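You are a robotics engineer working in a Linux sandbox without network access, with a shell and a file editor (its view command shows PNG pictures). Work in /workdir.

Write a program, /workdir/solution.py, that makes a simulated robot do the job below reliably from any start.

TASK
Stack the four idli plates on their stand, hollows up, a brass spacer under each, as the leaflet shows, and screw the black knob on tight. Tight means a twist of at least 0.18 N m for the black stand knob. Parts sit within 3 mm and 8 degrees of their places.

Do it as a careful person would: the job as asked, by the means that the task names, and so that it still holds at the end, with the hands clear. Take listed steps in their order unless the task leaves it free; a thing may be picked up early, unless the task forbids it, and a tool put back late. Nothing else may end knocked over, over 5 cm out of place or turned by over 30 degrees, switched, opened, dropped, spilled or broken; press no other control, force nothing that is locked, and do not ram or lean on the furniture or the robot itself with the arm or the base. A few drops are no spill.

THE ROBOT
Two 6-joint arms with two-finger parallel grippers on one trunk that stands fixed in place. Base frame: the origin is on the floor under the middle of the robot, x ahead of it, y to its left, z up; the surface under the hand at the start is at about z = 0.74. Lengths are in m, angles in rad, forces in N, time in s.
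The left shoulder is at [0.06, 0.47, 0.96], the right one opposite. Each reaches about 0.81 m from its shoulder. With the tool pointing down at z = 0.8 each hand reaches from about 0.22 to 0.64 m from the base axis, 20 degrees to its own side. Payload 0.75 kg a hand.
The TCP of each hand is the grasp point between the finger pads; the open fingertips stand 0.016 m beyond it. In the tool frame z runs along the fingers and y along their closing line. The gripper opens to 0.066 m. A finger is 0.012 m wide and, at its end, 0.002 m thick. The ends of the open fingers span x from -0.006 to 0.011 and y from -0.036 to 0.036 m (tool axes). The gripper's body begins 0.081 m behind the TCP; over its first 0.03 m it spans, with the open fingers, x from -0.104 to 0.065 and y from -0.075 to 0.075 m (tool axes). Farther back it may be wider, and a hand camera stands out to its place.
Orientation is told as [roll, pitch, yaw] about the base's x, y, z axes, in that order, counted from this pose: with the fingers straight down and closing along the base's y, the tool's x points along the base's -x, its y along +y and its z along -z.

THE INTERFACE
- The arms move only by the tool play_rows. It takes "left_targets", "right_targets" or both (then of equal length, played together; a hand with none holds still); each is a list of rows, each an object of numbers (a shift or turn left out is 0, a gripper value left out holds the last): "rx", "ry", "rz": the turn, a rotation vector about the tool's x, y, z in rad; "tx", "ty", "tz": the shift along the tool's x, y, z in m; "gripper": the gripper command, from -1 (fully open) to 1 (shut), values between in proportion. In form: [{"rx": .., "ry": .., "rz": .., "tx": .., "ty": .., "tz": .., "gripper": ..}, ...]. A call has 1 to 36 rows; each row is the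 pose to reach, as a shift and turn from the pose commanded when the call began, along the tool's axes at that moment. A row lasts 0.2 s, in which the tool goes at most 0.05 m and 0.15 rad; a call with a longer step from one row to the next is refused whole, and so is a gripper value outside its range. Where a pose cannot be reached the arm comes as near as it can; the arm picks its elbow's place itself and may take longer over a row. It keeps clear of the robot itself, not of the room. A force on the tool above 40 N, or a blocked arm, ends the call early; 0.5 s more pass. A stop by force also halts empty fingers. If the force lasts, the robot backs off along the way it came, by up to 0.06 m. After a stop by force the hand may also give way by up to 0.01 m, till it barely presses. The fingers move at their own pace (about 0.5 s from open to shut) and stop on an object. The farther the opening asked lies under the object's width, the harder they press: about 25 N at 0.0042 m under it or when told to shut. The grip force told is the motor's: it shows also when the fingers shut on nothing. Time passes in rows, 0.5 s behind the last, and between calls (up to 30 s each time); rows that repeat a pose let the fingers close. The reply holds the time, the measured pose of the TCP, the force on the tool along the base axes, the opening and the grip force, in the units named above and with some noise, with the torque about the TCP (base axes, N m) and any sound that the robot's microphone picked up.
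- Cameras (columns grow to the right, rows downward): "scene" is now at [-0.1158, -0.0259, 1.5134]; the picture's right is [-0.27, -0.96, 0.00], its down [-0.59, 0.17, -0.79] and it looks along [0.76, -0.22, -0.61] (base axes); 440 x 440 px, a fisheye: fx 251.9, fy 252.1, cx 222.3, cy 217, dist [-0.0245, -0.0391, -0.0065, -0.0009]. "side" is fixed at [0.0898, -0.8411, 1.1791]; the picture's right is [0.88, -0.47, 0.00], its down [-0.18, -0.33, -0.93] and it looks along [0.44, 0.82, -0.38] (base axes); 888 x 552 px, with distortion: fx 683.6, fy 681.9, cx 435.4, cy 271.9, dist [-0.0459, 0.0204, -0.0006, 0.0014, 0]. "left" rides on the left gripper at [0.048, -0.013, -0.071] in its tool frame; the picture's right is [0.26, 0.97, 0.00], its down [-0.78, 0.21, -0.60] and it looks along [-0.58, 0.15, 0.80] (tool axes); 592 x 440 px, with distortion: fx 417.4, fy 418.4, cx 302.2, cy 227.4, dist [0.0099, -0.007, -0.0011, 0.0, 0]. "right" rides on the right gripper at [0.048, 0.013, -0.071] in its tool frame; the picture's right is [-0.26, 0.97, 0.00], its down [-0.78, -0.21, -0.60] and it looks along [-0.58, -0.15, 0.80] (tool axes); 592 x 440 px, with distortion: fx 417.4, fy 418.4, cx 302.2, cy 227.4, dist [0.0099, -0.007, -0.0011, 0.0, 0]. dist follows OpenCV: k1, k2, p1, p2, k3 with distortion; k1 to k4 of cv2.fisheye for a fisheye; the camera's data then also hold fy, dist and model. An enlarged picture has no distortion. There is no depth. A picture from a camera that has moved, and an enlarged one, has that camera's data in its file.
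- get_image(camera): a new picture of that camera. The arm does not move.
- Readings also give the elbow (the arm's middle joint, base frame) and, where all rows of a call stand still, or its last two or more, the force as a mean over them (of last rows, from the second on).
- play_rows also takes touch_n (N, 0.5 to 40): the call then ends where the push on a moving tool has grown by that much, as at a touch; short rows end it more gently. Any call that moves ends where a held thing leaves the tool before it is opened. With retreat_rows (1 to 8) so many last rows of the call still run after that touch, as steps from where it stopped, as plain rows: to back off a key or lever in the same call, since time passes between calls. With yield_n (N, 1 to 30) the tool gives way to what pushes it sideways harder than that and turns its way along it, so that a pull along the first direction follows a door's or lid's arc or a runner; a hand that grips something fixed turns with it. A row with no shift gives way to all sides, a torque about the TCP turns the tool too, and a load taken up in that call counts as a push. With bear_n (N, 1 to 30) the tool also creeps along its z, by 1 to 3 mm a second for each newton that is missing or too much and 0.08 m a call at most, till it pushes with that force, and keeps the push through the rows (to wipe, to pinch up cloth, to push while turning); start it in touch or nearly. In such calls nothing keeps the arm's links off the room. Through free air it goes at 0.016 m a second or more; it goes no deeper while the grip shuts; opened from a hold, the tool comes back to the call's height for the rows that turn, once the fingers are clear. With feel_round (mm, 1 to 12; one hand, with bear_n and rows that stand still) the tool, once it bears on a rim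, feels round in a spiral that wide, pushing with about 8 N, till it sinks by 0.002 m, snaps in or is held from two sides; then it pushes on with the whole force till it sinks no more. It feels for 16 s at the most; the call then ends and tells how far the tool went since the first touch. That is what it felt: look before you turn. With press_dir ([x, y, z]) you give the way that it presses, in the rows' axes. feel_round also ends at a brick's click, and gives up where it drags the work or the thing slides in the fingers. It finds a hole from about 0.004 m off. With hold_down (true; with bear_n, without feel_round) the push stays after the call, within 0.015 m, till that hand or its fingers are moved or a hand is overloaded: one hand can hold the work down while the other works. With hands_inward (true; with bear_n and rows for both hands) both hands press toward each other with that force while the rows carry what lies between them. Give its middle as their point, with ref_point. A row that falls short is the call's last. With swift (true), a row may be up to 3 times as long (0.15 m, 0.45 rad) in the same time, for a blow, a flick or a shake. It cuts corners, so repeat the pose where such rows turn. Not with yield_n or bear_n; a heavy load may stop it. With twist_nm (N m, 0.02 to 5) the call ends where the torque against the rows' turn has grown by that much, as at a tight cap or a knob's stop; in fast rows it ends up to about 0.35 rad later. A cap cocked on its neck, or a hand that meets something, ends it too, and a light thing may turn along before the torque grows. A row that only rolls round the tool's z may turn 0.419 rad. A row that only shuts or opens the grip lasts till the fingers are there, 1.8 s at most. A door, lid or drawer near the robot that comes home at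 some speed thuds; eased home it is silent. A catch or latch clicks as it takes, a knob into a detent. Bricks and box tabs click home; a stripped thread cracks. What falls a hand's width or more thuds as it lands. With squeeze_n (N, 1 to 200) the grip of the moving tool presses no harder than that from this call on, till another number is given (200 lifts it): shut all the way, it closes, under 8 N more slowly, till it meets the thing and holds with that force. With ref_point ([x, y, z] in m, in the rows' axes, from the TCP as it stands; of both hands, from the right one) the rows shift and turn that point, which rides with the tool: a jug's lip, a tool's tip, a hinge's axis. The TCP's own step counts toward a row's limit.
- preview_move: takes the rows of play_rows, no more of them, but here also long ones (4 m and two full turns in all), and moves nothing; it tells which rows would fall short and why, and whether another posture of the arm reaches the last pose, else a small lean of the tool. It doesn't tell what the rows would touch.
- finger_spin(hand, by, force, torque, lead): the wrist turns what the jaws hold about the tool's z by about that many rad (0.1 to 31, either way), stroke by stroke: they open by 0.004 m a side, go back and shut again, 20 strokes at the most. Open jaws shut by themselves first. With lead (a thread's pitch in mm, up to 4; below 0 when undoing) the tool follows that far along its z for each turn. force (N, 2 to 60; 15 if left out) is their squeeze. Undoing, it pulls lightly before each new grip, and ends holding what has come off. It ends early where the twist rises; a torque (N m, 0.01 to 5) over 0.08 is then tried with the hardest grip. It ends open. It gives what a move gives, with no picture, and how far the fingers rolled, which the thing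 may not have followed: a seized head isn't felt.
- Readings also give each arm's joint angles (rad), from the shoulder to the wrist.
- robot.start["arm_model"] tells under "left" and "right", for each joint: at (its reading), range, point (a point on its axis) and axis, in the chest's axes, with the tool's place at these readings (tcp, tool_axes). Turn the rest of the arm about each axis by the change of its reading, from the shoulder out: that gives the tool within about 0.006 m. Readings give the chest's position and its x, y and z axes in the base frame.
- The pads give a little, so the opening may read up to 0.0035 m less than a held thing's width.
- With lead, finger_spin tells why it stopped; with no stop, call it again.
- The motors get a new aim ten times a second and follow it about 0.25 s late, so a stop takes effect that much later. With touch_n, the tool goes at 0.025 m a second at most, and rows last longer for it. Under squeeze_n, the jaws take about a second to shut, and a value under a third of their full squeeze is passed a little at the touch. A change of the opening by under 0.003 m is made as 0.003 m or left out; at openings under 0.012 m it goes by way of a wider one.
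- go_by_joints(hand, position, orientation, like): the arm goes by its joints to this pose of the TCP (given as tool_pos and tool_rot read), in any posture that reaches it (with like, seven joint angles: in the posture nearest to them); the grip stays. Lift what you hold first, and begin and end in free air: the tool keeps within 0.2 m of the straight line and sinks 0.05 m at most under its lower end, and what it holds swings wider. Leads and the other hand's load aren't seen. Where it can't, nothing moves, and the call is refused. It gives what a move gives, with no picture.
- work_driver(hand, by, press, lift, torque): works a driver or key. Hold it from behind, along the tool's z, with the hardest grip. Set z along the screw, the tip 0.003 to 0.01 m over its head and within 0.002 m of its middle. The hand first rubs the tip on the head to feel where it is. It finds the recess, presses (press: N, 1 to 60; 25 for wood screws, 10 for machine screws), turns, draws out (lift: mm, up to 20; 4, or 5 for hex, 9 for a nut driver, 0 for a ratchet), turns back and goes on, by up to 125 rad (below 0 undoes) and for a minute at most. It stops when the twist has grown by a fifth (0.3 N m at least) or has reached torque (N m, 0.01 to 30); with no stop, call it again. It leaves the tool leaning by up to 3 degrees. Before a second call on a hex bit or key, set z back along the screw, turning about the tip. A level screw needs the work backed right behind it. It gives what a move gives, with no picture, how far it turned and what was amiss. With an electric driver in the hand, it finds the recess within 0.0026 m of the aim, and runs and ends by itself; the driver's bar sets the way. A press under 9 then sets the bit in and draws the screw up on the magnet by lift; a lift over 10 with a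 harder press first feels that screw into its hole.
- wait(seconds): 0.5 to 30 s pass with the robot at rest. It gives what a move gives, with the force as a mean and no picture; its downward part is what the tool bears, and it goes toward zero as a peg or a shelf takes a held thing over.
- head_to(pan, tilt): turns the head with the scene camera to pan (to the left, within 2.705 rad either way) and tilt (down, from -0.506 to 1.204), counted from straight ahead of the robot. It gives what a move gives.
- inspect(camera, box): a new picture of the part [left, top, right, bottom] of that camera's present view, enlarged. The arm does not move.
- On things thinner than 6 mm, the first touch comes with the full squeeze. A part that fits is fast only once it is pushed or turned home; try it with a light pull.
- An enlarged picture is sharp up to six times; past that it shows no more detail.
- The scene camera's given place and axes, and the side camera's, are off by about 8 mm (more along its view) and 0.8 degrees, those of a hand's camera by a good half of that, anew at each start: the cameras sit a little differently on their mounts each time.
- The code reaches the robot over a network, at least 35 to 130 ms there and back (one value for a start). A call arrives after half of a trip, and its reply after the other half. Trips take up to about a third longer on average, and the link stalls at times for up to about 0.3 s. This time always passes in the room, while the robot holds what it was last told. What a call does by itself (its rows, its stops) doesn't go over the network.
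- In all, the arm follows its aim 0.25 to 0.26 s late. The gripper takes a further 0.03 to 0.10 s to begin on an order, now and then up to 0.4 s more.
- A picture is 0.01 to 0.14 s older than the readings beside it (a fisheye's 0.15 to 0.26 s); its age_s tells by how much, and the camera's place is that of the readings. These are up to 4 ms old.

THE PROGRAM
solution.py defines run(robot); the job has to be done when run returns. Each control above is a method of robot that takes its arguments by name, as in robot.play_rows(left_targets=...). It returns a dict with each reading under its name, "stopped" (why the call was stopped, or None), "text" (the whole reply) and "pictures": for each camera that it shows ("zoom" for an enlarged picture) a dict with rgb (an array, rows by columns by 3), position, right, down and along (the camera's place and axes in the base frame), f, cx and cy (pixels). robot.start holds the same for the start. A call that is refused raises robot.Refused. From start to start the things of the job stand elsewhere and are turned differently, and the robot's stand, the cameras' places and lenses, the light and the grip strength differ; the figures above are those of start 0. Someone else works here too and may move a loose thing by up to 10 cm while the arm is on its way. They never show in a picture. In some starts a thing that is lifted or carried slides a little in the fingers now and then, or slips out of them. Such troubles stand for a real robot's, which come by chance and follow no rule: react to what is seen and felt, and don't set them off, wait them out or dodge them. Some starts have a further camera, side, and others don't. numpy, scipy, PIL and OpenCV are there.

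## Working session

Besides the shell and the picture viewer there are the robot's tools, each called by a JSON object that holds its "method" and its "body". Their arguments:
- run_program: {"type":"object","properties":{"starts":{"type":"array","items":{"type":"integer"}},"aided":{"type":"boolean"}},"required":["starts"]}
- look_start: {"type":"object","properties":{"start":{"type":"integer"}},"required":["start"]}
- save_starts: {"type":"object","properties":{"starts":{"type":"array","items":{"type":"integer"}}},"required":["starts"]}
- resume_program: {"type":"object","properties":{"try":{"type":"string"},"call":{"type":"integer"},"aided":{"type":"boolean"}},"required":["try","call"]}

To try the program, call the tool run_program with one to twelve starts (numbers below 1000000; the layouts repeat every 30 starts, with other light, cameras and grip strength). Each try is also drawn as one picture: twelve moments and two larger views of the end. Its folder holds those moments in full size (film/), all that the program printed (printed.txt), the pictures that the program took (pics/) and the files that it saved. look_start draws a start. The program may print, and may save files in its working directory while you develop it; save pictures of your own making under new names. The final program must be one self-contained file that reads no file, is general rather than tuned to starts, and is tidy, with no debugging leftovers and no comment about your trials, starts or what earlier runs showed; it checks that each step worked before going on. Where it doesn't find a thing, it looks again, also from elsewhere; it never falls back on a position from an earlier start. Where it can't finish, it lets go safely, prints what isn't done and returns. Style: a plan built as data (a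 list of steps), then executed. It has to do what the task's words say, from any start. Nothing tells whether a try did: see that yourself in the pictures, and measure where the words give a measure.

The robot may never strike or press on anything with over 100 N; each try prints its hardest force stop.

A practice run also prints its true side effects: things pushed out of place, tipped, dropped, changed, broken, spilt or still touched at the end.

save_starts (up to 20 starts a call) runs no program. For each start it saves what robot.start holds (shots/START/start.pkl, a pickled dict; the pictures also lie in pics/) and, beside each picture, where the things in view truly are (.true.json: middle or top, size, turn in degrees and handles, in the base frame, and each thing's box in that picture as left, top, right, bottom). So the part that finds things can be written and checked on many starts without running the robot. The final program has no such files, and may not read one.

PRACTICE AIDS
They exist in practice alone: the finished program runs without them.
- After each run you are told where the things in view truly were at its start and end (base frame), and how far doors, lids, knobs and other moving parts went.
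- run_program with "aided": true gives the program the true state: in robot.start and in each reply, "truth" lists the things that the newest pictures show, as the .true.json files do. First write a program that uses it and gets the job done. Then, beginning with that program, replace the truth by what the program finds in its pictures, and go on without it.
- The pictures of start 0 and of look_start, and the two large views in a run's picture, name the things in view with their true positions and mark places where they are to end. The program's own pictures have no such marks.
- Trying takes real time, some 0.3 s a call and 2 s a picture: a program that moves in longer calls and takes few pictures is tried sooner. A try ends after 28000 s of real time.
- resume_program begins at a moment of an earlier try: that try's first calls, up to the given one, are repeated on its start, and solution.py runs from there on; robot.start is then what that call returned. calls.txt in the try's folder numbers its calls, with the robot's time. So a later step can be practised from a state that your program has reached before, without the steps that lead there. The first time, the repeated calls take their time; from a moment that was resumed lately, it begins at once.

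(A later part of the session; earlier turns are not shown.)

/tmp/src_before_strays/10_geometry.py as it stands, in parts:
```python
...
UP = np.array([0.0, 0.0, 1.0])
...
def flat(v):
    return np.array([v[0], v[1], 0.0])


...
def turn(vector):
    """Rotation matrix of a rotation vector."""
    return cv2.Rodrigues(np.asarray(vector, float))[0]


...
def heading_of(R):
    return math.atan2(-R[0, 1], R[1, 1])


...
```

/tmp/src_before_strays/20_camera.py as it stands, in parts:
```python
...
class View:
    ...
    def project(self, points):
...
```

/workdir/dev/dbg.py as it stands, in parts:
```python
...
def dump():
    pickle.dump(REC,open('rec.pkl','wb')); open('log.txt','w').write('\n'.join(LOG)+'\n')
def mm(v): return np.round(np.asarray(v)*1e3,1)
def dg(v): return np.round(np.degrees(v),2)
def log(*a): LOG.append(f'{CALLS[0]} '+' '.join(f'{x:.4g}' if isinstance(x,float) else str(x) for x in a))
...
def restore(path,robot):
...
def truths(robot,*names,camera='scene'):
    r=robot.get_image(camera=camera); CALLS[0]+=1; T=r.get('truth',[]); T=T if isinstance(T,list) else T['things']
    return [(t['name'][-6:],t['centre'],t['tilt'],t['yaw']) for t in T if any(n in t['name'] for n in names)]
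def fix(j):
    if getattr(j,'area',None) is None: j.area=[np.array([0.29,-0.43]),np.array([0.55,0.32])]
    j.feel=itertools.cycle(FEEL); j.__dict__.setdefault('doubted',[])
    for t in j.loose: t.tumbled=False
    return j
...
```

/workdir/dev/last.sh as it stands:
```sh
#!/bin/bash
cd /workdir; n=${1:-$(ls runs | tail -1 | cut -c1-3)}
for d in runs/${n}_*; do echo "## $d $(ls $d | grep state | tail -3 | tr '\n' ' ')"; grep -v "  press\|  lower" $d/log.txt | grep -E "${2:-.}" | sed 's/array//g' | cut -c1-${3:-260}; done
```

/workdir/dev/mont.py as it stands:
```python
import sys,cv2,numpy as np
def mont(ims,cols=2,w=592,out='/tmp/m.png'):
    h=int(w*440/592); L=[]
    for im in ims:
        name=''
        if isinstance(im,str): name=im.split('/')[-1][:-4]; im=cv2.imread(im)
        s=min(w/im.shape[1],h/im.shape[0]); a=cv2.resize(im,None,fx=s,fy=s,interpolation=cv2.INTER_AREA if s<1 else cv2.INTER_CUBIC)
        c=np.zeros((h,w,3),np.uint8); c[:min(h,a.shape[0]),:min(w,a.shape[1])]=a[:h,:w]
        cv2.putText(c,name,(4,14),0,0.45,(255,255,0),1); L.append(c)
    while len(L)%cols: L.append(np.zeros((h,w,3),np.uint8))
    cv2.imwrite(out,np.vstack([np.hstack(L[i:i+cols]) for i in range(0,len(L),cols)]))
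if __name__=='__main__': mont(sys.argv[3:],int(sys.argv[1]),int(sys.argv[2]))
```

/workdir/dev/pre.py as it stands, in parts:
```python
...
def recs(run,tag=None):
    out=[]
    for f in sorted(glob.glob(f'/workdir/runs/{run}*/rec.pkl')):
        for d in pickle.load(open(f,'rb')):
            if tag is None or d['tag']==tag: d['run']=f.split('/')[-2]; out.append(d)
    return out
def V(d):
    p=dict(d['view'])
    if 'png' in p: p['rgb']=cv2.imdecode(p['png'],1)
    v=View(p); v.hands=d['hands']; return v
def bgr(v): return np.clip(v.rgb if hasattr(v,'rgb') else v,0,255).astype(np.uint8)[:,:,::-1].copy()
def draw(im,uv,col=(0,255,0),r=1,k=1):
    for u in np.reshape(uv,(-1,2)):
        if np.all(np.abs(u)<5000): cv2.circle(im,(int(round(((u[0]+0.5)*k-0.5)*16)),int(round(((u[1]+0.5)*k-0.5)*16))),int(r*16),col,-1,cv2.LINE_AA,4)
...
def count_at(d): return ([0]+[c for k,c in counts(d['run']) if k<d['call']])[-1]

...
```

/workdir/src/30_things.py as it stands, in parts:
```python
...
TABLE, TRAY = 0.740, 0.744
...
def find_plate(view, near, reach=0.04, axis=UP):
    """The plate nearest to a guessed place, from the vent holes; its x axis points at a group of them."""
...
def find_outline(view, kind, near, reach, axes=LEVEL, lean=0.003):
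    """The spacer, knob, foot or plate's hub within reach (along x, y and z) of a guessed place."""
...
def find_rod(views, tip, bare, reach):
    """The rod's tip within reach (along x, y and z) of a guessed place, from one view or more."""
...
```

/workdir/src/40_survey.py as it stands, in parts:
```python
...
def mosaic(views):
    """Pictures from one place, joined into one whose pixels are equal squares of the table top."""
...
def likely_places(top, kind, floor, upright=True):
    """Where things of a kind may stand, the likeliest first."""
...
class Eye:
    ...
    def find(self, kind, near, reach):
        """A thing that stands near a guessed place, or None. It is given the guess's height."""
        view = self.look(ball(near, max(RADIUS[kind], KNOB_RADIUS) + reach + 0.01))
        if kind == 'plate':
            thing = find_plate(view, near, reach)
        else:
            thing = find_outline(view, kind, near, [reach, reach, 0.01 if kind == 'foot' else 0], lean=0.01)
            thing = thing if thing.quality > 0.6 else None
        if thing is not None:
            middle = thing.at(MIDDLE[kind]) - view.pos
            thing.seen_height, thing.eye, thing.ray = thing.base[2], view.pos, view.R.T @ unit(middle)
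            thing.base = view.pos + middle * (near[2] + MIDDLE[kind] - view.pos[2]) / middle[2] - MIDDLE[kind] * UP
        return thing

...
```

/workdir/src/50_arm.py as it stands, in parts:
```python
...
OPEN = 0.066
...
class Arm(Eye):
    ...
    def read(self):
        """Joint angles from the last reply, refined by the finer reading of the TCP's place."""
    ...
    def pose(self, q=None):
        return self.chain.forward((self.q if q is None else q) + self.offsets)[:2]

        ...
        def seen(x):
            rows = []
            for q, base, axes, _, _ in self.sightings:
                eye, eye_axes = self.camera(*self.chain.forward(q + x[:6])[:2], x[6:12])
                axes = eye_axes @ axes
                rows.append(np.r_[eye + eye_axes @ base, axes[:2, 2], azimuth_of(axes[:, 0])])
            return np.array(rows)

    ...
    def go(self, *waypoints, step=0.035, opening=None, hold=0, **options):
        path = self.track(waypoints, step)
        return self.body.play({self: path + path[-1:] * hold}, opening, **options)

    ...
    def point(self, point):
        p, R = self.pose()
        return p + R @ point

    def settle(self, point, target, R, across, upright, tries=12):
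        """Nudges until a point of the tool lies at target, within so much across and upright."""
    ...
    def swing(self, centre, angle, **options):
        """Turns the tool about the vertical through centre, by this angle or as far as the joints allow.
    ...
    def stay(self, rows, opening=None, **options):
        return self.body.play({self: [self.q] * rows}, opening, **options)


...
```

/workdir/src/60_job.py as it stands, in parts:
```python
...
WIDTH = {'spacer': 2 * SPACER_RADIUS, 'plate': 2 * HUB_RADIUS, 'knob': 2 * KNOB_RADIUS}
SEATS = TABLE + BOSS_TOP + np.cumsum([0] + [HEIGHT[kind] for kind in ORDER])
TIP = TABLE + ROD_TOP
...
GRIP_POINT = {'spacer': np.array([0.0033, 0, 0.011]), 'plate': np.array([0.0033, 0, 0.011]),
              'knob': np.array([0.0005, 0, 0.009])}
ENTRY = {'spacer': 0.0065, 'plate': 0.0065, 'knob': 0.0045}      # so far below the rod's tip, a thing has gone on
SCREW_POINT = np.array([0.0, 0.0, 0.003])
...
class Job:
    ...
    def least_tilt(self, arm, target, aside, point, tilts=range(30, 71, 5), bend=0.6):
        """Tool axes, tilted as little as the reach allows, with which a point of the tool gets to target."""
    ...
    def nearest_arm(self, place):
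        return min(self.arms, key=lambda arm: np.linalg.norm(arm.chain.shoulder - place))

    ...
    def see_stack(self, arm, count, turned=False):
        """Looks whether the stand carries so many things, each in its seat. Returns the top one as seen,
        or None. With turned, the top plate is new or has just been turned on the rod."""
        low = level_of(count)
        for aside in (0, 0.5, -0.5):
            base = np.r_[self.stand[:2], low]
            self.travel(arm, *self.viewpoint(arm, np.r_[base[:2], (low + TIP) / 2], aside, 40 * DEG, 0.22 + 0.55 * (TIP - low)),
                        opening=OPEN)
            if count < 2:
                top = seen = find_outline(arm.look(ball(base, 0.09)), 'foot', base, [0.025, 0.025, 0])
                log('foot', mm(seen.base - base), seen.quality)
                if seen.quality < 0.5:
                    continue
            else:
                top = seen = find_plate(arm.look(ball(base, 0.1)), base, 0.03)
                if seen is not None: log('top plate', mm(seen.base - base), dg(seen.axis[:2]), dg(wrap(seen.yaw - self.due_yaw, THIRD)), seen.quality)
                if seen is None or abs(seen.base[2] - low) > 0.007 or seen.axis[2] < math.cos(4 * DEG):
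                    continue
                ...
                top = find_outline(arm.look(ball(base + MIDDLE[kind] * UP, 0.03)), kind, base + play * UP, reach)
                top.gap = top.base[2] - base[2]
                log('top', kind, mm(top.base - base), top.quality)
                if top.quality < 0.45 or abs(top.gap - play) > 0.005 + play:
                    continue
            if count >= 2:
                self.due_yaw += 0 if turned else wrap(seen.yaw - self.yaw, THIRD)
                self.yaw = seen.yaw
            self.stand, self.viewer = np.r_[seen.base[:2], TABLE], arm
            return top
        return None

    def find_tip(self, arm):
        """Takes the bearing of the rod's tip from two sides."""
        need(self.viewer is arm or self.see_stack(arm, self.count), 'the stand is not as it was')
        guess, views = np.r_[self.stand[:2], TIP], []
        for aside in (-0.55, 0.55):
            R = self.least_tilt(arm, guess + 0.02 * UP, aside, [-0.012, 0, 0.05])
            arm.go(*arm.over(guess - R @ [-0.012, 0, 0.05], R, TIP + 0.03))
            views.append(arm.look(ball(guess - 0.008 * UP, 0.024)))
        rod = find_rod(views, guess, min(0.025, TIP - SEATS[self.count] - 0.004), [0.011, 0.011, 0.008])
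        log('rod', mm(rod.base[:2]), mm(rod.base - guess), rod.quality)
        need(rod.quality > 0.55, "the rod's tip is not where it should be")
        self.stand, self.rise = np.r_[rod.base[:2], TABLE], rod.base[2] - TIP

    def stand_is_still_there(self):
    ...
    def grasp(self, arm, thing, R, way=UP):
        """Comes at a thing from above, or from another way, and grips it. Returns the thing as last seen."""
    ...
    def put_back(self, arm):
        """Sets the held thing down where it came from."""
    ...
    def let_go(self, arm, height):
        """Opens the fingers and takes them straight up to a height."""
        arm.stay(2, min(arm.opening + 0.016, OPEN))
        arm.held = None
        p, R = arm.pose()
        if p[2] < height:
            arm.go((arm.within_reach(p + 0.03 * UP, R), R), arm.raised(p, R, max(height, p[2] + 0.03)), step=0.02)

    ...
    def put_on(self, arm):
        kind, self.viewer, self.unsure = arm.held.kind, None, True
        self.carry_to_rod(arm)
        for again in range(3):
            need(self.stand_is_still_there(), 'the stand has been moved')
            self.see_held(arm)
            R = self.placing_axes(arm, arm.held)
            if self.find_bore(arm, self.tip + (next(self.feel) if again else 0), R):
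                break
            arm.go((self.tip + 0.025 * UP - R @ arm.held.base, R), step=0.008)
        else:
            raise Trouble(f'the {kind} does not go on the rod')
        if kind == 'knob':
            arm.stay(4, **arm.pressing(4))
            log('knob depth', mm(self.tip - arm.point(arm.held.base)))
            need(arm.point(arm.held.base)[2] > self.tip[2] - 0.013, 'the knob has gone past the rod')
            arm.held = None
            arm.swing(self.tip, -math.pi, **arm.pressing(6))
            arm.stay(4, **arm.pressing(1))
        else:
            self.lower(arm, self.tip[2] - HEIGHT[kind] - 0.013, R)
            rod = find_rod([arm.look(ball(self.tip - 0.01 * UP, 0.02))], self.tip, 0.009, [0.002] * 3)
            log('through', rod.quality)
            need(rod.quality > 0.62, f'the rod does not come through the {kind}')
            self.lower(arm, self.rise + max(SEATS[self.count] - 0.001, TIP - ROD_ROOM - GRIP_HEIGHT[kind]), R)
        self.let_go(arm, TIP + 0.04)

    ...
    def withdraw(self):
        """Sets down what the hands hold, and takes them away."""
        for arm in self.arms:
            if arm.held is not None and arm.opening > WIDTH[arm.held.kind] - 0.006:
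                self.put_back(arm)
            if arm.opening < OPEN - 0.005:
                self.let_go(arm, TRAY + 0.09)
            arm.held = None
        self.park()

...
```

```bash
cd /workdir && grep -E " rod \[|top plate|learn|foot|=====.*put|press" runs/046_start73/log.txt | head -60 | cut -c1-130; cat > /tmp/t1.py <<'E'
exec(open('/workdir/dev/pre.py').read())
import re
from multiprocessing import Pool
def one(run):
    out=[]
    rods={}
    for l in open(f'/workdir/runs/{run}/log.txt'):
        m=re.search(r' rod \[(.*?)\] \[(.*?)\] (\S+)',l)
        if m and float(m[3])>0.55: rods[int(l.split()[0])]=np.array(m[2].split(),float)
    for d in recs(run,'see_stack'):
        if 'foot' or 1:
            b=d['loc']['base']
            if abs(b[2]-TABLE)>1e-6: continue
            k=[c for c in rods if 0<c-d['call']<=6]
            if not k: continue
            v=V(d); t0=find_outline(v,'foot',b,[0.025,0.025,0]); t=find_outline(v,'foot',t0.base,[0.008,0.008,0.008])
            out.append((run,d['call'],round(t0.quality,2),round(t.quality,2),mm(t.base-t0.base),rods[k[0]]))
    return out
runs=[r.split('/')[-1] for r in sorted(glob.glob('/workdir/runs/04[346]_*'))]
with Pool(4) as p: res=sum(p.map(one,runs),[])
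a=np.array([np.r_[r[4],r[5]] for r in res]); print(len(a),np.corrcoef(a[:,2],a[:,5])[0,1],a[:,5].std(),(a[:,5]-a[:,2]).mean(),(a[:,5]-a[:,2]).std(), a[:,3:5].std(0),(a[:,3:5]-a[:,:2]).std(0))
for r in res:
    if abs(r[5][2]-r[4][2])>1.8 or '73' in r[0]: print(r)
E
nproc; time python3 /tmp/t1.py
```

```text
32 learn left 0.3778 [ 0.    0.1  -0.26 -0.31 -0.1  -1.02] 5 5
32 learn right 0.2773 [-0.    0.18 -0.58  1.11 -0.15  1.58] 5 5
54 foot [-1.8 -0.9 -0.3] 0.8962
58 rod [393.8 -22.5] [ 0.1  3.4 -5.3] 0.7174947
72 foot [-1.5 -2.3 -0.3] 0.8962
72 ===== put spacer 1 on the rod 58.1
76 rod [379.1 -46. ] [ 0.7  3.  -2.1] 0.8551857
105 foot [-1.8 -1.4 -0.3] 0.8585
109 rod [379.5 -46.1] [ 0.4  3.6 -4.9] 0.90367705
132   press [-0.3 -0.2 -3.5] [0.9, 1.2, -2.7]
133   press [-0.  -0.7 -2.4] [3.3, 4.3, -0.3]
134   press [-0.1 -0.1 -2. ] [2.8, 3.2, 2.2]
135   press [-0.2 -0.3 -0.4] [1.9, 1.4, 3.3]
136   press [-0.1  0.5  1.7] [2.0, 1.0, 3.4]
137   press [-0.1  0.1  3. ] [0.0, 0.7, 1.9]
138   press [ 0.5 -0.2  5.9] [-2.3, -2.4, 0.6]
139   press [0.5 0.4 9.2] [0.0, 0.4, 2.1]
149 foot [-0.9 -2.9 -0.3] 0.8113
150 ===== put plate 1 on the rod 138.2
154 rod [379.5 -45.7] [ 0.8  3.3 -5.6] 0.904309
178   press [-0.3  0.2 -3.5] [-0.3, 0.2, -5.1]
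179   press [ 0.1 -1.3 -4.3] [3.4, 4.5, -1.1]
180   press [-0.3 -0.2 -3.4] [-1.6, -1.5, -1.9]
181   press [-0.7  0.  -3.3] [1.3, 1.4, 1.0]
182   press [-0.8 -0.5 -2.2] [0.9, 2.0, 2.1]
183   press [ 0.1 -0.5 -1.4] [0.1, 0.6, 1.2]
184   press [ 0.5 -0.2  0.2] [0.4, 0.8, 2.3]
185   press [ 0.1 -0.4  2.7] [0.3, 1.2, 2.3]
186   press [ 0.  -0.2  4.9] [1.1, 1.8, 2.3]
187   press [0.1 0.2 7.2] [-0.3, 0.3, 1.1]
197 top plate [ 0.9  0.6 -2.7] [0.05 0.43] 46.65 11
197 ===== put spacer 2 on the rod 191.2
201 rod [380.2 -44. ] [-0.2  1.1 -1.9] 0.9069115
230   press [-0.2 -0.2 -3.7] [4.6, 6.4, -2.3]
231   press [-1.  -0.1 -3.3] [5.1, 7.2, -0.8]
232   press [-0.4  0.1 -1.1] [5.1, 5.4, 1.4]
233   press [-0.2  0.1 -0.4] [1.6, 2.8, 1.2]
234   press [0.2 0.2 1.4] [1.5, 2.1, 1.0]
235   press [0.3 0.6 2.2] [-3.0, -5.0, 1.7]
236   press [-0.1  0.3  5.3] [-2.1, -4.1, 1.6]
237   press [-0.7 -0.4  8.3] [-0.4, -1.2, 2.3]
247 top plate [ 0.2 -1.4 -2.9] [0.09 0.45] -0.11 11
248 ===== put plate 2 on the rod 247.9
252 rod [379.8 -43.9] [-0.5  1.5 -2.2] 0.9887681
278   press [-0.1  0.2 -4.3] [7.2, 9.7, -1.2]
279   press [-0.3 -1.1 -4.4] [5.4, 7.4, -0.4]
280   press [-0.1 -0.6 -3.5] [4.8, 6.8, -0.6]
281   press [ 0.2 -0.7 -3.3] [1.3, 2.7, 0.2]
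282   press [-0.6 -0.2 -1.9] [2.4, 2.4, 1.2]
283   press [-0.6 -0.1 -1.4] [-0.7, -1.0, 0.8]
284   press [-0.4 -0.2 -0.5] [1.2, 0.9, 1.9]
285   press [0.5 0.7 3.1] [-0.9, -3.9, 0.2]
286   press [ 0.4 -0.9  4.6] [0.3, -0.1, 2.0]
287   press [ 0.7 -0.4  6. ] [0.9, -0.2, 2.1]
288   press [ 0.2 -0.7  7.7] [0.1, 0.5, 2.2]
297 top plate [ 0.1 -0.7 -2.9] [0.08 0.44] -59.85 12
297 ===== put spacer 3 on the rod 301.5
300 top plate [ 0.2 -0.3 -0.8] [-0.04 -0.2 ] 0.53 12
304 rod [379.6 -46.4] [-0.5 -1.4 -0.8] 1.0011768
331   press [ 1.6 -0.  -5.3] [-1.8, 2.5, -1.1]
2
103 0.8439232986093245 1.6663905260289222 -1.1252427184466018 0.9019631713362687 [1.0572 2.2463] [0.5223 1.2965]
('043_start36', 96, 0.7, 0.87, array([-4.2, -4.8,  4.9]), array([-4.1, -5.7,  2.8]))
('043_start37', 70, 0.93, 0.92, array([-0.2, -0.2,  0.4]), array([-0.2,  1.3, -1.6]))
('043_start37', 118, 0.88, 0.89, array([-0.1, -0.2,  0.3]), array([ 0.5,  1.5, -1.6]))
('044_start48', 114, 0.83, 0.84, array([-0.1, -0.2,  0.3]), array([ 0.1,  1.3, -1.9]))
('046_start60', 54, 0.89, 0.9, array([-0.7,  0.8,  1.3]), array([-0.5, -1.2, -0.7]))
('046_start60', 73, 0.85, 0.88, array([-0.8, -1. ,  1.4]), array([-0.7,  2. , -1. ]))
('046_start60', 120, 0.61, 0.83, array([-2.4, -3. ,  3. ]), array([-1.8, -1.8, -1.7]))
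('046_start62', 54, 0.91, 0.91, array([-0.1,  0.1,  0.2]), array([-0.5, -1.5, -1.7]))
('046_start73', 54, 0.9, 0.93, array([ 0.6,  0.6, -1.1]), array([ 0.1,  3.4, -5.3]))
('046_start73', 72, 0.9, 0.92, array([ 0.7,  0.7, -1.2]), array([ 0.7,  3. , -2.1]))
('046_start73', 105, 0.86, 0.91, array([ 0.6,  0.7, -1.1]), array([ 0.4,  3.6, -4.9]))
('046_start73', 149, 0.81, 0.87, array([ 0.7,  0.7, -1.2]), array([ 0.8,  3.3, -5.6]))
('046_start75', 112, 0.58, 0.83, array([-1.4, -2.5,  2.1]), array([-0.6, -1.9,  0. ]))
real	0m7.682s
user	0m10.805s
sys	0m2.215s
```

```bash
cd /workdir && cat > /tmp/t1.py <<'E'
exec(open('/workdir/dev/pre.py').read())
import re
from multiprocessing import Pool
def one(run):
    out=[]; rods={}
    for l in open(f'/workdir/runs/{run}/log.txt'):
        m=re.search(r' rod \[(.*?)\] \[(.*?)\] (\S+)',l)
        if m: rods[int(l.split()[0])]=(np.array(m[1].split(),float),float(m[2].split()[2]),float(m[3]))
    R=recs(run); last=None; views=[]
    for d in R:
        if d['tag']=='see_stack' and 'kind' not in d['loc']: last=d
        if d['tag']=='find_tip':
            views.append(V(d))
            if d['call'] in rods and len(views)>=2:
                b=last['loc']['base']; v=V(last); foot=abs(b[2]-TABLE)<1e-6
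                t=find_outline(v,'foot',b,[0.025,0.025,0.006]) if foot else find_plate(v,b,0.03)
                if t is None: continue
                g=np.r_[t.base[:2],TIP+t.base[2]-b[2]-0.001*foot]; c=count_at(d)
                r=find_rod(views[-2:],g,min(0.025,TIP-SEATS[c]-0.004),[0.007,0.007,0.002])
                o=rods[d['call']]
                out.append((run,d['call'],c,round(t.quality,2),mm(r.base-g),round(float(r.quality),2),mm(r.base-[0,0,TIP])-np.r_[o[0],o[1]],round(o[2],2)))
    return out
runs=[r.split('/')[-1] for r in sorted(glob.glob('/workdir/runs/04[3456]_*')+glob.glob('/workdir/runs/039_*'))]
with Pool(2) as p: res=sum(p.map(one,runs),[])
pickle.dump(res,open('/tmp/res.pkl','wb'))
for foot in (1,0):
    a=np.array([r[4] for r in res if r[5]>0.55 and (r[2]<2)==foot]); print(len(a),a.mean(0),a.std(0),np.abs(a).max(0))
for r in res:
    if np.abs(r[6]).max()>0.7 or r[5]<0.65 or abs(r[4][2])>2.3 or r[3]<0.7: print(*r)
E
time python3 /tmp/t1.py
```

```text
122 [ 0.1598  0.5721 -0.2877] [0.533  1.2449 0.7197] [2.8 3.5 3.1]
291 [-0.2601  0.1911  0.0893] [0.5459 0.8456 0.6138] [1.7 2.3 2.4]
043_start31 58 0 0.64 [-0.2  2.7  1. ] 0.93 [0.  0.  0.1] 0.87
043_start36 58 0 0.9 [8.1 7.3 1.8] 0.33 [-4.6 -0.7  2.2] 0.37
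043_start36 82 0 0.65 [-0.8 -0.1  0.9] 0.86 [0.1 0.  0. ] 0.89
044_start41 58 0 0.94 [-0.2 -1.3 -0.5] 0.62 [0. 0. 0.] 0.63
044_start44 58 0 0.93 [-8.2  6.2  0.2] 0.05 [-18.6   2.1  -8.3] 0.33
044_start46 353 6 12 [ 1.2 -0.3  0.7] 0.81 [ 0.6 -6.8 -4.4] 0.65
044_start48 167 2 12 [-0.7  0.3 -0.1] 0.64 [0. 0. 0.] 0.64
045_start64 73 0 0.64 [-1.  -2.3 -0.2] 0.88 [0.  0.1 0. ] 0.88
046_start60 58 0 0.67 [-1.1 -0.4  0. ] 1.2 [0.  0.  0.1] 1.2
046_start60 125 1 0.83 [ 0.5  1.4 -2.2] 0.86 [0.  0.1 1.5] 0.63
046_start60 517 8 12 [ 0.2  2.3 -1. ] 0.79 [-1.1 -0.2  5.5] 0.75
046_start61 58 0 0.67 [-0.7  1.   0.9] 0.98 [-0.1  0.   0. ] 0.98
046_start68 206 3 12 [-0.3 -1.1  2.4] 0.88 [-0.1  0.   0. ] 0.88
046_start71 58 0 0.92 [-0.5 -1.4 -0.5] 0.64 [-0.1  0.   0. ] 0.63
046_start73 58 0 0.93 [-0.3  2.7  0.5] 0.63 [0.1 0.  3.4] 0.72
046_start73 76 0 0.92 [ 0.1  2.5 -1.8] 0.81 [ 0.1  0.2 -2.1] 0.86
046_start73 109 0 0.91 [-0.2  2.9  0.1] 0.94 [0.  0.  2.7] 0.9
046_start73 154 1 0.86 [ 0.1  2.5 -3.1] 0.91 [ 0.  -0.1  0. ] 0.9
real	1m43.348s
user	2m53.955s
sys	0m20.528s
```

```bash
cd /workdir && python3 - <<'E'
exec(open('/workdir/dev/pre.py').read())
for d in recs('046_start60','see_held'):
    if d['call']>530: print(d['call'],mm(d['loc']['base']-[0.3927,-0.0501,TIP-0.0065]))
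for run in ('043','044'):
  print([round(d['loc']['base'][2]*1e3-TIP*1e3) for d in recs(run,'see_held') if d['loc']['kind']=='knob'])
R=recs('046_start63')
d=[d for d in R if d['call']<=19]
print([(x['call'],x['tag']) for x in d])
top=mosaic([V(x) for x in d if x['tag']=='table'])
P=likely_places(top,'plate',TRAY); print(np.round(P,3))
im=bgr(top)
for p in P: draw(im,top.project(p+0.014*UP),(0,0,255),4)
F=[x for x in d if x['tag']=='find' and x['loc'].get('kind')=='plate']
row=np.hstack([cv2.resize(bgr(V(x)),(203,203)) for x in F]); 
cv2.imwrite('/tmp/m.png',np.vstack([im,cv2.copyMakeBorder(row,0,0,0,max(0,im.shape[1]-row.shape[1]),0)[:,:im.shape[1]]]))
for x in F:
    t=find_plate(V(x),x['loc']['near'],0.012); t2=find_plate(V(x),x['loc']['near'],0.05); print(x['loc']['near'],None if t is None else (t.base,t.quality),None if t2 is None else (t2.base,t2.quality))
E
```

```text
540 [-3.5  0.4 22.4]
563 [-2.2 -0.8 -1.8]
585 [-4.5 -2.5  5.1]
[21, 20, 23, 23, 23, 21, 32, 20, 25, 20]
[24, 25, 23, 18, 22, 24, 24, 24, 21, 26, 24, 21]
[(3, 'aim'), (4, 'table'), (5, 'table'), (6, 'table'), (7, 'table'), (8, 'find'), (9, 'find'), (10, 'find'), (11, 'find'), (12, 'find'), (13, 'find'), (14, 'find'), (15, 'find'), (16, 'find'), (17, 'find'), (18, 'find'), (19, 'find')]
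[[ 0.305 -0.265  0.744]
 [ 0.315  0.425  0.744]
 [ 0.475 -0.19   0.744]
 [ 0.495  0.415  0.744]
 [ 0.645 -0.025  0.744]
 [ 0.5    0.165  0.744]]
[ 0.305 -0.265  0.744] (array([ 0.3155, -0.2689,  0.7274]), 12) (array([ 0.3155, -0.2689,  0.7274]), 12)
[0.315 0.425 0.744] (array([0.3236, 0.435 , 0.7266]), 12) (array([0.3236, 0.435 , 0.7266]), 12)
[ 0.475 -0.19   0.744] (array([ 0.4892, -0.1958,  0.7233]), 12) (array([ 0.4892, -0.1958,  0.7233]), 12)
[0.495 0.415 0.744] None (array([0.5192, 0.427 , 0.7226]), 12)
[ 0.645 -0.025  0.744] None None
[0.5   0.165 0.744] None None
```

View /tmp/m.png

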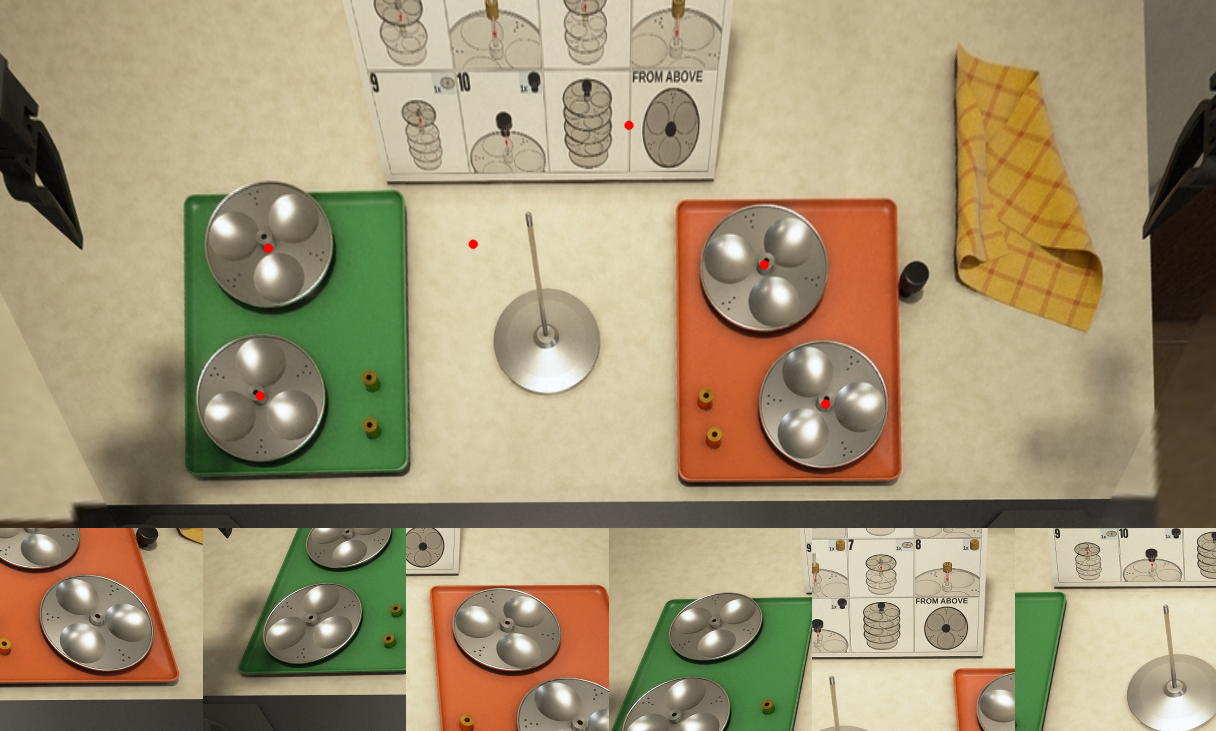

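```bash
cd /workdir && python3 - <<'E'
p='src/60_job.py'; s=open(p).read()
def rep(a,b):
    global s
    assert s.count(a)==1,a
    s=s.replace(a,b)
rep("'foot', base, [0.025, 0.025, 0])","'foot', base, [0.025, 0.025, 0.006])")
rep("            self.stand, self.viewer = np.r_[seen.base[:2], TABLE], arm\n","            self.stand, self.viewer = np.r_[seen.base[:2], TABLE], arm\n            self.rise = seen.base[2] - low - 0.001 * (count < 2)\n")
rep("        guess, views = np.r_[self.stand[:2], TIP], []\n","        guess, views = self.tip, []\n")
rep("[0.011, 0.011, 0.008])","[0.007, 0.007, 0.002])")
rep("        self.stand, self.rise = np.r_[rod.base[:2], TABLE], rod.base[2] - TIP\n","        self.stand, self.rise = np.r_[rod.base[:2], TABLE], (rod.base[2] + guess[2]) / 2 - TIP\n")
rep("'knob': 0.0045}","'knob': 0.004}")
rep("""            arm.go((self.tip + 0.025 * UP - R @ arm.held.base, R), step=0.008)
        else:""","""            arm.go((self.tip + 0.025 * UP - R @ arm.held.base, R), step=0.008)
            arm.settle(arm.held.base, self.tip + 0.025 * UP, R, 0.005, 0.006, 4)
        else:""")
rep('''        """Sets down what the hands hold, and takes them away."""
        for arm in self.arms:
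            if arm.held is not None and arm.opening > WIDTH[arm.held.kind] - 0.006:
                self.put_back(arm)
''','''        """Sets down what the hands hold, or leaves it on the rod if it does not come off, and takes them away."""
        for arm in self.arms:
            if arm.held is not None and arm.opening > WIDTH[arm.held.kind] - 0.006:
                try:
                    self.put_back(arm)
                except Trouble:
                    offset = arm.point(arm.held.base) - self.tip
                    if np.linalg.norm(flat(offset)) > 0.03 or offset[2] > 0.003:
                        raise
''')
open(p,'w').write(s)
p='src/40_survey.py'; s=open(p).read()
rep("            thing = find_plate(view, near, reach)\n","            thing = find_plate(view, near, reach + 0.025)\n")
open(p,'w').write(s)
E
ls runs/046_start68 | grep state | head -12
cat > dev/s1.py <<'E'
def yaws(robot):
    return [(t[1][2],t[3]) for t in sorted(truths(robot,'plate','foot'),key=lambda t:t[1][2]) if abs(t[1][1]+0.05)<0.05]
@guarded
def run(robot):
    j=fix(restore(glob.glob('/workdir/runs/046_start68/state_0237*')[0],robot))
    for error in np.radians([8.7,8.7,-8.7,-8.7,20,-20]):
        arm = j.nearest_arm(j.stand)
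        plate = j.see_stack(arm, j.count)
        plate.axes = turn(UP * plate.yaw)
        R = j.least_tilt(arm, j.tip + 0.02 * UP, error / 2, GRIP_POINT['plate'], (25, 33, 41))
        log('Y0',dg(error),yaws(robot))
        plate = j.grasp(arm, plate, R)
        h=heading_of(arm.pose()[1]); log('Y grasp',yaws(robot),arm.q)
        a=arm.swing(plate.base, -error)
        log('Y swing',a,dg(heading_of(arm.pose()[1])-h),yaws(robot),arm.q)
        arm.stay(2, min(arm.opening + 0.016, OPEN))
        log('Y open',dg(heading_of(arm.pose()[1])-h),yaws(robot))
        j.let_go(arm, TIP + 0.04)
        log('Y up',yaws(robot))
import glob
E
dev/build.sh dev/s1.py
```

```text
state_0017_1.pkl
state_0035_2.pkl
state_0052_3.pkl
state_0069_4.pkl
state_0112_5.pkl
state_0158_6.pkl
state_0202_8.pkl
state_0237_9.pkl
state_0457_11.pkl
state_0506_12.pkl
state_0551_14.pkl
state_0584_15.pkl
```

{"method": "resume_program", "body": {"try": "046_start68", "call": 237, "aided": true}}

```text
start 68: the program ran to its end; ended at 334 s after 109 calls; force stops 0; side effects: none; picture: runs/047_start68/film.png
truly, at the start (base frame, m): idli stand foot middle [0.465, -0.01, 0.83], turned 145.0 degrees; brass spacer middle [0.288, 0.204, 0.751], turned -93.0 degrees; idli plate middle [0.334, 0.339, 0.755], turned -93.0 degrees; brass spacer middle [0.295, -0.225, 0.751], turned -90.0 degrees; idli plate middle [0.334, -0.362, 0.755], turned -65.0 degrees; brass spacer middle [0.348, 0.201, 0.751], turned -93.0 degrees; idli plate middle [0.525, 0.235, 0.756], turned 4.0 degrees; brass spacer middle [0.355, -0.225, 0.751], turned -90.0 degrees; idli plate middle [0.508, -0.29, 0.755], turned -15.0 degrees; black stand knob middle [0.475, -0.418, 0.758], turned -90.0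 degrees; green drying tray middle [0.418, 0.292, 0.746], turned -93.0 degrees; orange drying tray middle [0.42, -0.32, 0.746], turned -90.0 degrees; idli stand leaflet middle [0.729, 0.042, 0.873], turned -89.0 degrees
truly, at the end (base frame, m): idli stand foot middle [0.371, -0.051, 0.83], turned 146.0 degrees; brass spacer middle [0.288, 0.204, 0.751], turned -93.0 degrees; idli plate middle [0.334, 0.339, 0.755], turned -93.0 degrees; brass spacer middle [0.372, -0.052, 0.763], turned -34.0 degrees; idli plate middle [0.371, -0.051, 0.782], turned 30.0 degrees; brass spacer middle [0.348, 0.201, 0.751], turned -93.0 degrees; idli plate middle [0.525, 0.235, 0.756], turned 4.0 degrees; brass spacer middle [0.371, -0.051, 0.801], turned -36.0 degrees; idli plate middle [0.372, -0.052, 0.82], turned -5.0 degrees; black stand knob middle [0.475, -0.418, 0.758], turned -90.0 degrees; orange drying tray middle [0.42, -0.32, 0.746], turned -90.0 degrees; green drying tray middle [0.418, 0.292, 0.746], turned -93.0 degrees; idli stand leaflet middle [0.729, 0.042, 0.873], turned -89.0 degrees
```

```bash
cd /workdir && dev/last.sh "" " Y|Trace|Err" 200
```

```text
## runs/047_start68 
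240 Y0 8.7 [(0.782, 30.0), (0.82, -21.0), (0.83, 146.0)]
249 Y grasp [(0.782, 30.0), (0.82, -21.0), (0.83, 146.0)] [ 0.8992  0.4938  1.6918  0.0994  0.5392 -0.1374]
251 Y swing (-0.15184364492350666, None) -8.53 [(0.782, 30.0), (0.82, -20.0), (0.83, 146.0)] [ 0.9293  0.494   1.6919 -0.058   0.5369  0.1604]
253 Y open -8.6 [(0.782, 30.0), (0.82, -20.0), (0.83, 146.0)]
256 Y up [(0.782, 30.0), (0.82, -20.0), (0.83, 146.0)]
259 Y0 8.7 [(0.782, 30.0), (0.82, -20.0), (0.83, 146.0)]
267 Y grasp [(0.782, 30.0), (0.82, -20.0), (0.83, 146.0)] [ 0.9005  0.4928  1.6924  0.0961  0.5423 -0.1329]
269 Y swing (-0.15184364492350666, None) -8.6 [(0.782, 30.0), (0.82, -20.0), (0.83, 146.0)] [ 0.9309  0.4924  1.6952 -0.0632  0.5333  0.1679]
271 Y open -8.52 [(0.782, 30.0), (0.82, -20.0), (0.83, 146.0)]
274 Y up [(0.782, 30.0), (0.82, -17.0), (0.83, 146.0)]
277 Y0 -8.7 [(0.782, 30.0), (0.82, -17.0), (0.83, 146.0)]
285 Y grasp [(0.782, 30.0), (0.82, -17.0), (0.83, 146.0)] [ 0.9312  0.4902  1.6957 -0.0599  0.54    0.167 ]
287 Y swing (0.15184364492350666, None) 8.49 [(0.782, 31.0), (0.821, -9.0), (0.83, 146.0)] [ 0.9003  0.4916  1.6934  0.0907  0.5428 -0.1263]
289 Y open 8.67 [(0.782, 31.0), (0.82, -9.0), (0.83, 146.0)]
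292 Y up [(0.782, 31.0), (0.82, -9.0), (0.83, 146.0)]
295 Y0 -8.7 [(0.782, 31.0), (0.82, -9.0), (0.83, 146.0)]
303 Y grasp [(0.782, 30.0), (0.82, -9.0), (0.83, 146.0)] [ 0.931   0.4892  1.7002 -0.0588  0.5337  0.1622]
305 Y swing (0.15184364492350666, None) 8.79 [(0.782, 30.0), (0.821, -9.0), (0.83, 146.0)] [ 0.8993  0.4901  1.6992  0.1023  0.5322 -0.1456]
307 Y open 8.75 [(0.782, 30.0), (0.82, -9.0), (0.83, 146.0)]
310 Y up [(0.782, 30.0), (0.82, -9.0), (0.83, 146.0)]
313 Y0 20 [(0.782, 30.0), (0.82, -9.0), (0.83, 146.0)]
323 Y grasp [(0.782, 31.0), (0.82, -6.0), (0.83, 146.0)] [ 0.8843  0.4957  1.6834  0.1848  0.5678 -0.3183]
325 Y swing (-0.3490658503988659, None) -20.04 [(0.782, 30.0), (0.82, -26.0), (0.83, 146.0)] [ 0.9513  0.4944  1.6845 -0.1424  0.5727  0.3419]
327 Y open -20.33 [(0.782, 30.0), (0.82, -26.0), (0.83, 146.0)]
330 Y up [(0.782, 30.0), (0.82, -26.0), (0.83, 146.0)]
333 Y0 -20 [(0.782, 30.0), (0.82, -26.0), (0.83, 146.0)]
339 Y grasp [(0.782, 30.0), (0.82, -26.0), (0.83, 146.0)] [ 0.9509  0.4915  1.6911 -0.1481  0.5557  0.3418]
341 Y swing (0.3490658503988659, None) 20.03 [(0.782, 30.0), (0.821, -6.0), (0.83, 146.0)] [ 0.8834  0.4922  1.6882  0.1901  0.5656 -0.3283]
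343 Y open 20.02 [(0.782, 30.0), (0.82, -6.0), (0.83, 146.0)]
346 Y up [(0.782, 30.0), (0.82, -5.0), (0.83, 146.0)]
```

```bash
cd /workdir; ls; ls dev src; wc -l src/*; cat dev/build.sh; cat dev/final.py
```

```text
dev
pics
runs
shots
solution.py
src
start0
dev:
base.py
build.sh
cam.py
dbg.py
e1.py
e2.py
e3.py
e4.py
e5.py
e6.py
e7.py
e8.py
e9.py
final.py
full.py
k1.py
k2.py
kin.py
last.sh
mont.py
pre.py
s1.py
s2.py
vis1.py
vis2.py

src:
10_geometry.py
20_camera.py
30_things.py
40_survey.py
50_arm.py
55_head.py
60_job.py
   85 src/10_geometry.py
  222 src/20_camera.py
  289 src/30_things.py
  120 src/40_survey.py
  329 src/50_arm.py
   51 src/55_head.py
  802 src/60_job.py
 1898 total
#!/bin/bash
cd /workdir; cat src/*.py dev/dbg.py "$@" > solution.py; python3 -c "import ast;ast.parse(open('solution.py').read())"
import glob,re,ast
out=[]
for f in sorted(glob.glob('/workdir/src/*.py')):
    for l in open(f):
        if re.match(r'\s*(if [^:]*: )?log\(',l): continue
        out.append(l)
s=''.join(out).rstrip('\n')+'\n'
ast.parse(s)
open('/workdir/solution.py','w').write(s)
print(len(s.splitlines()),'lines')
```

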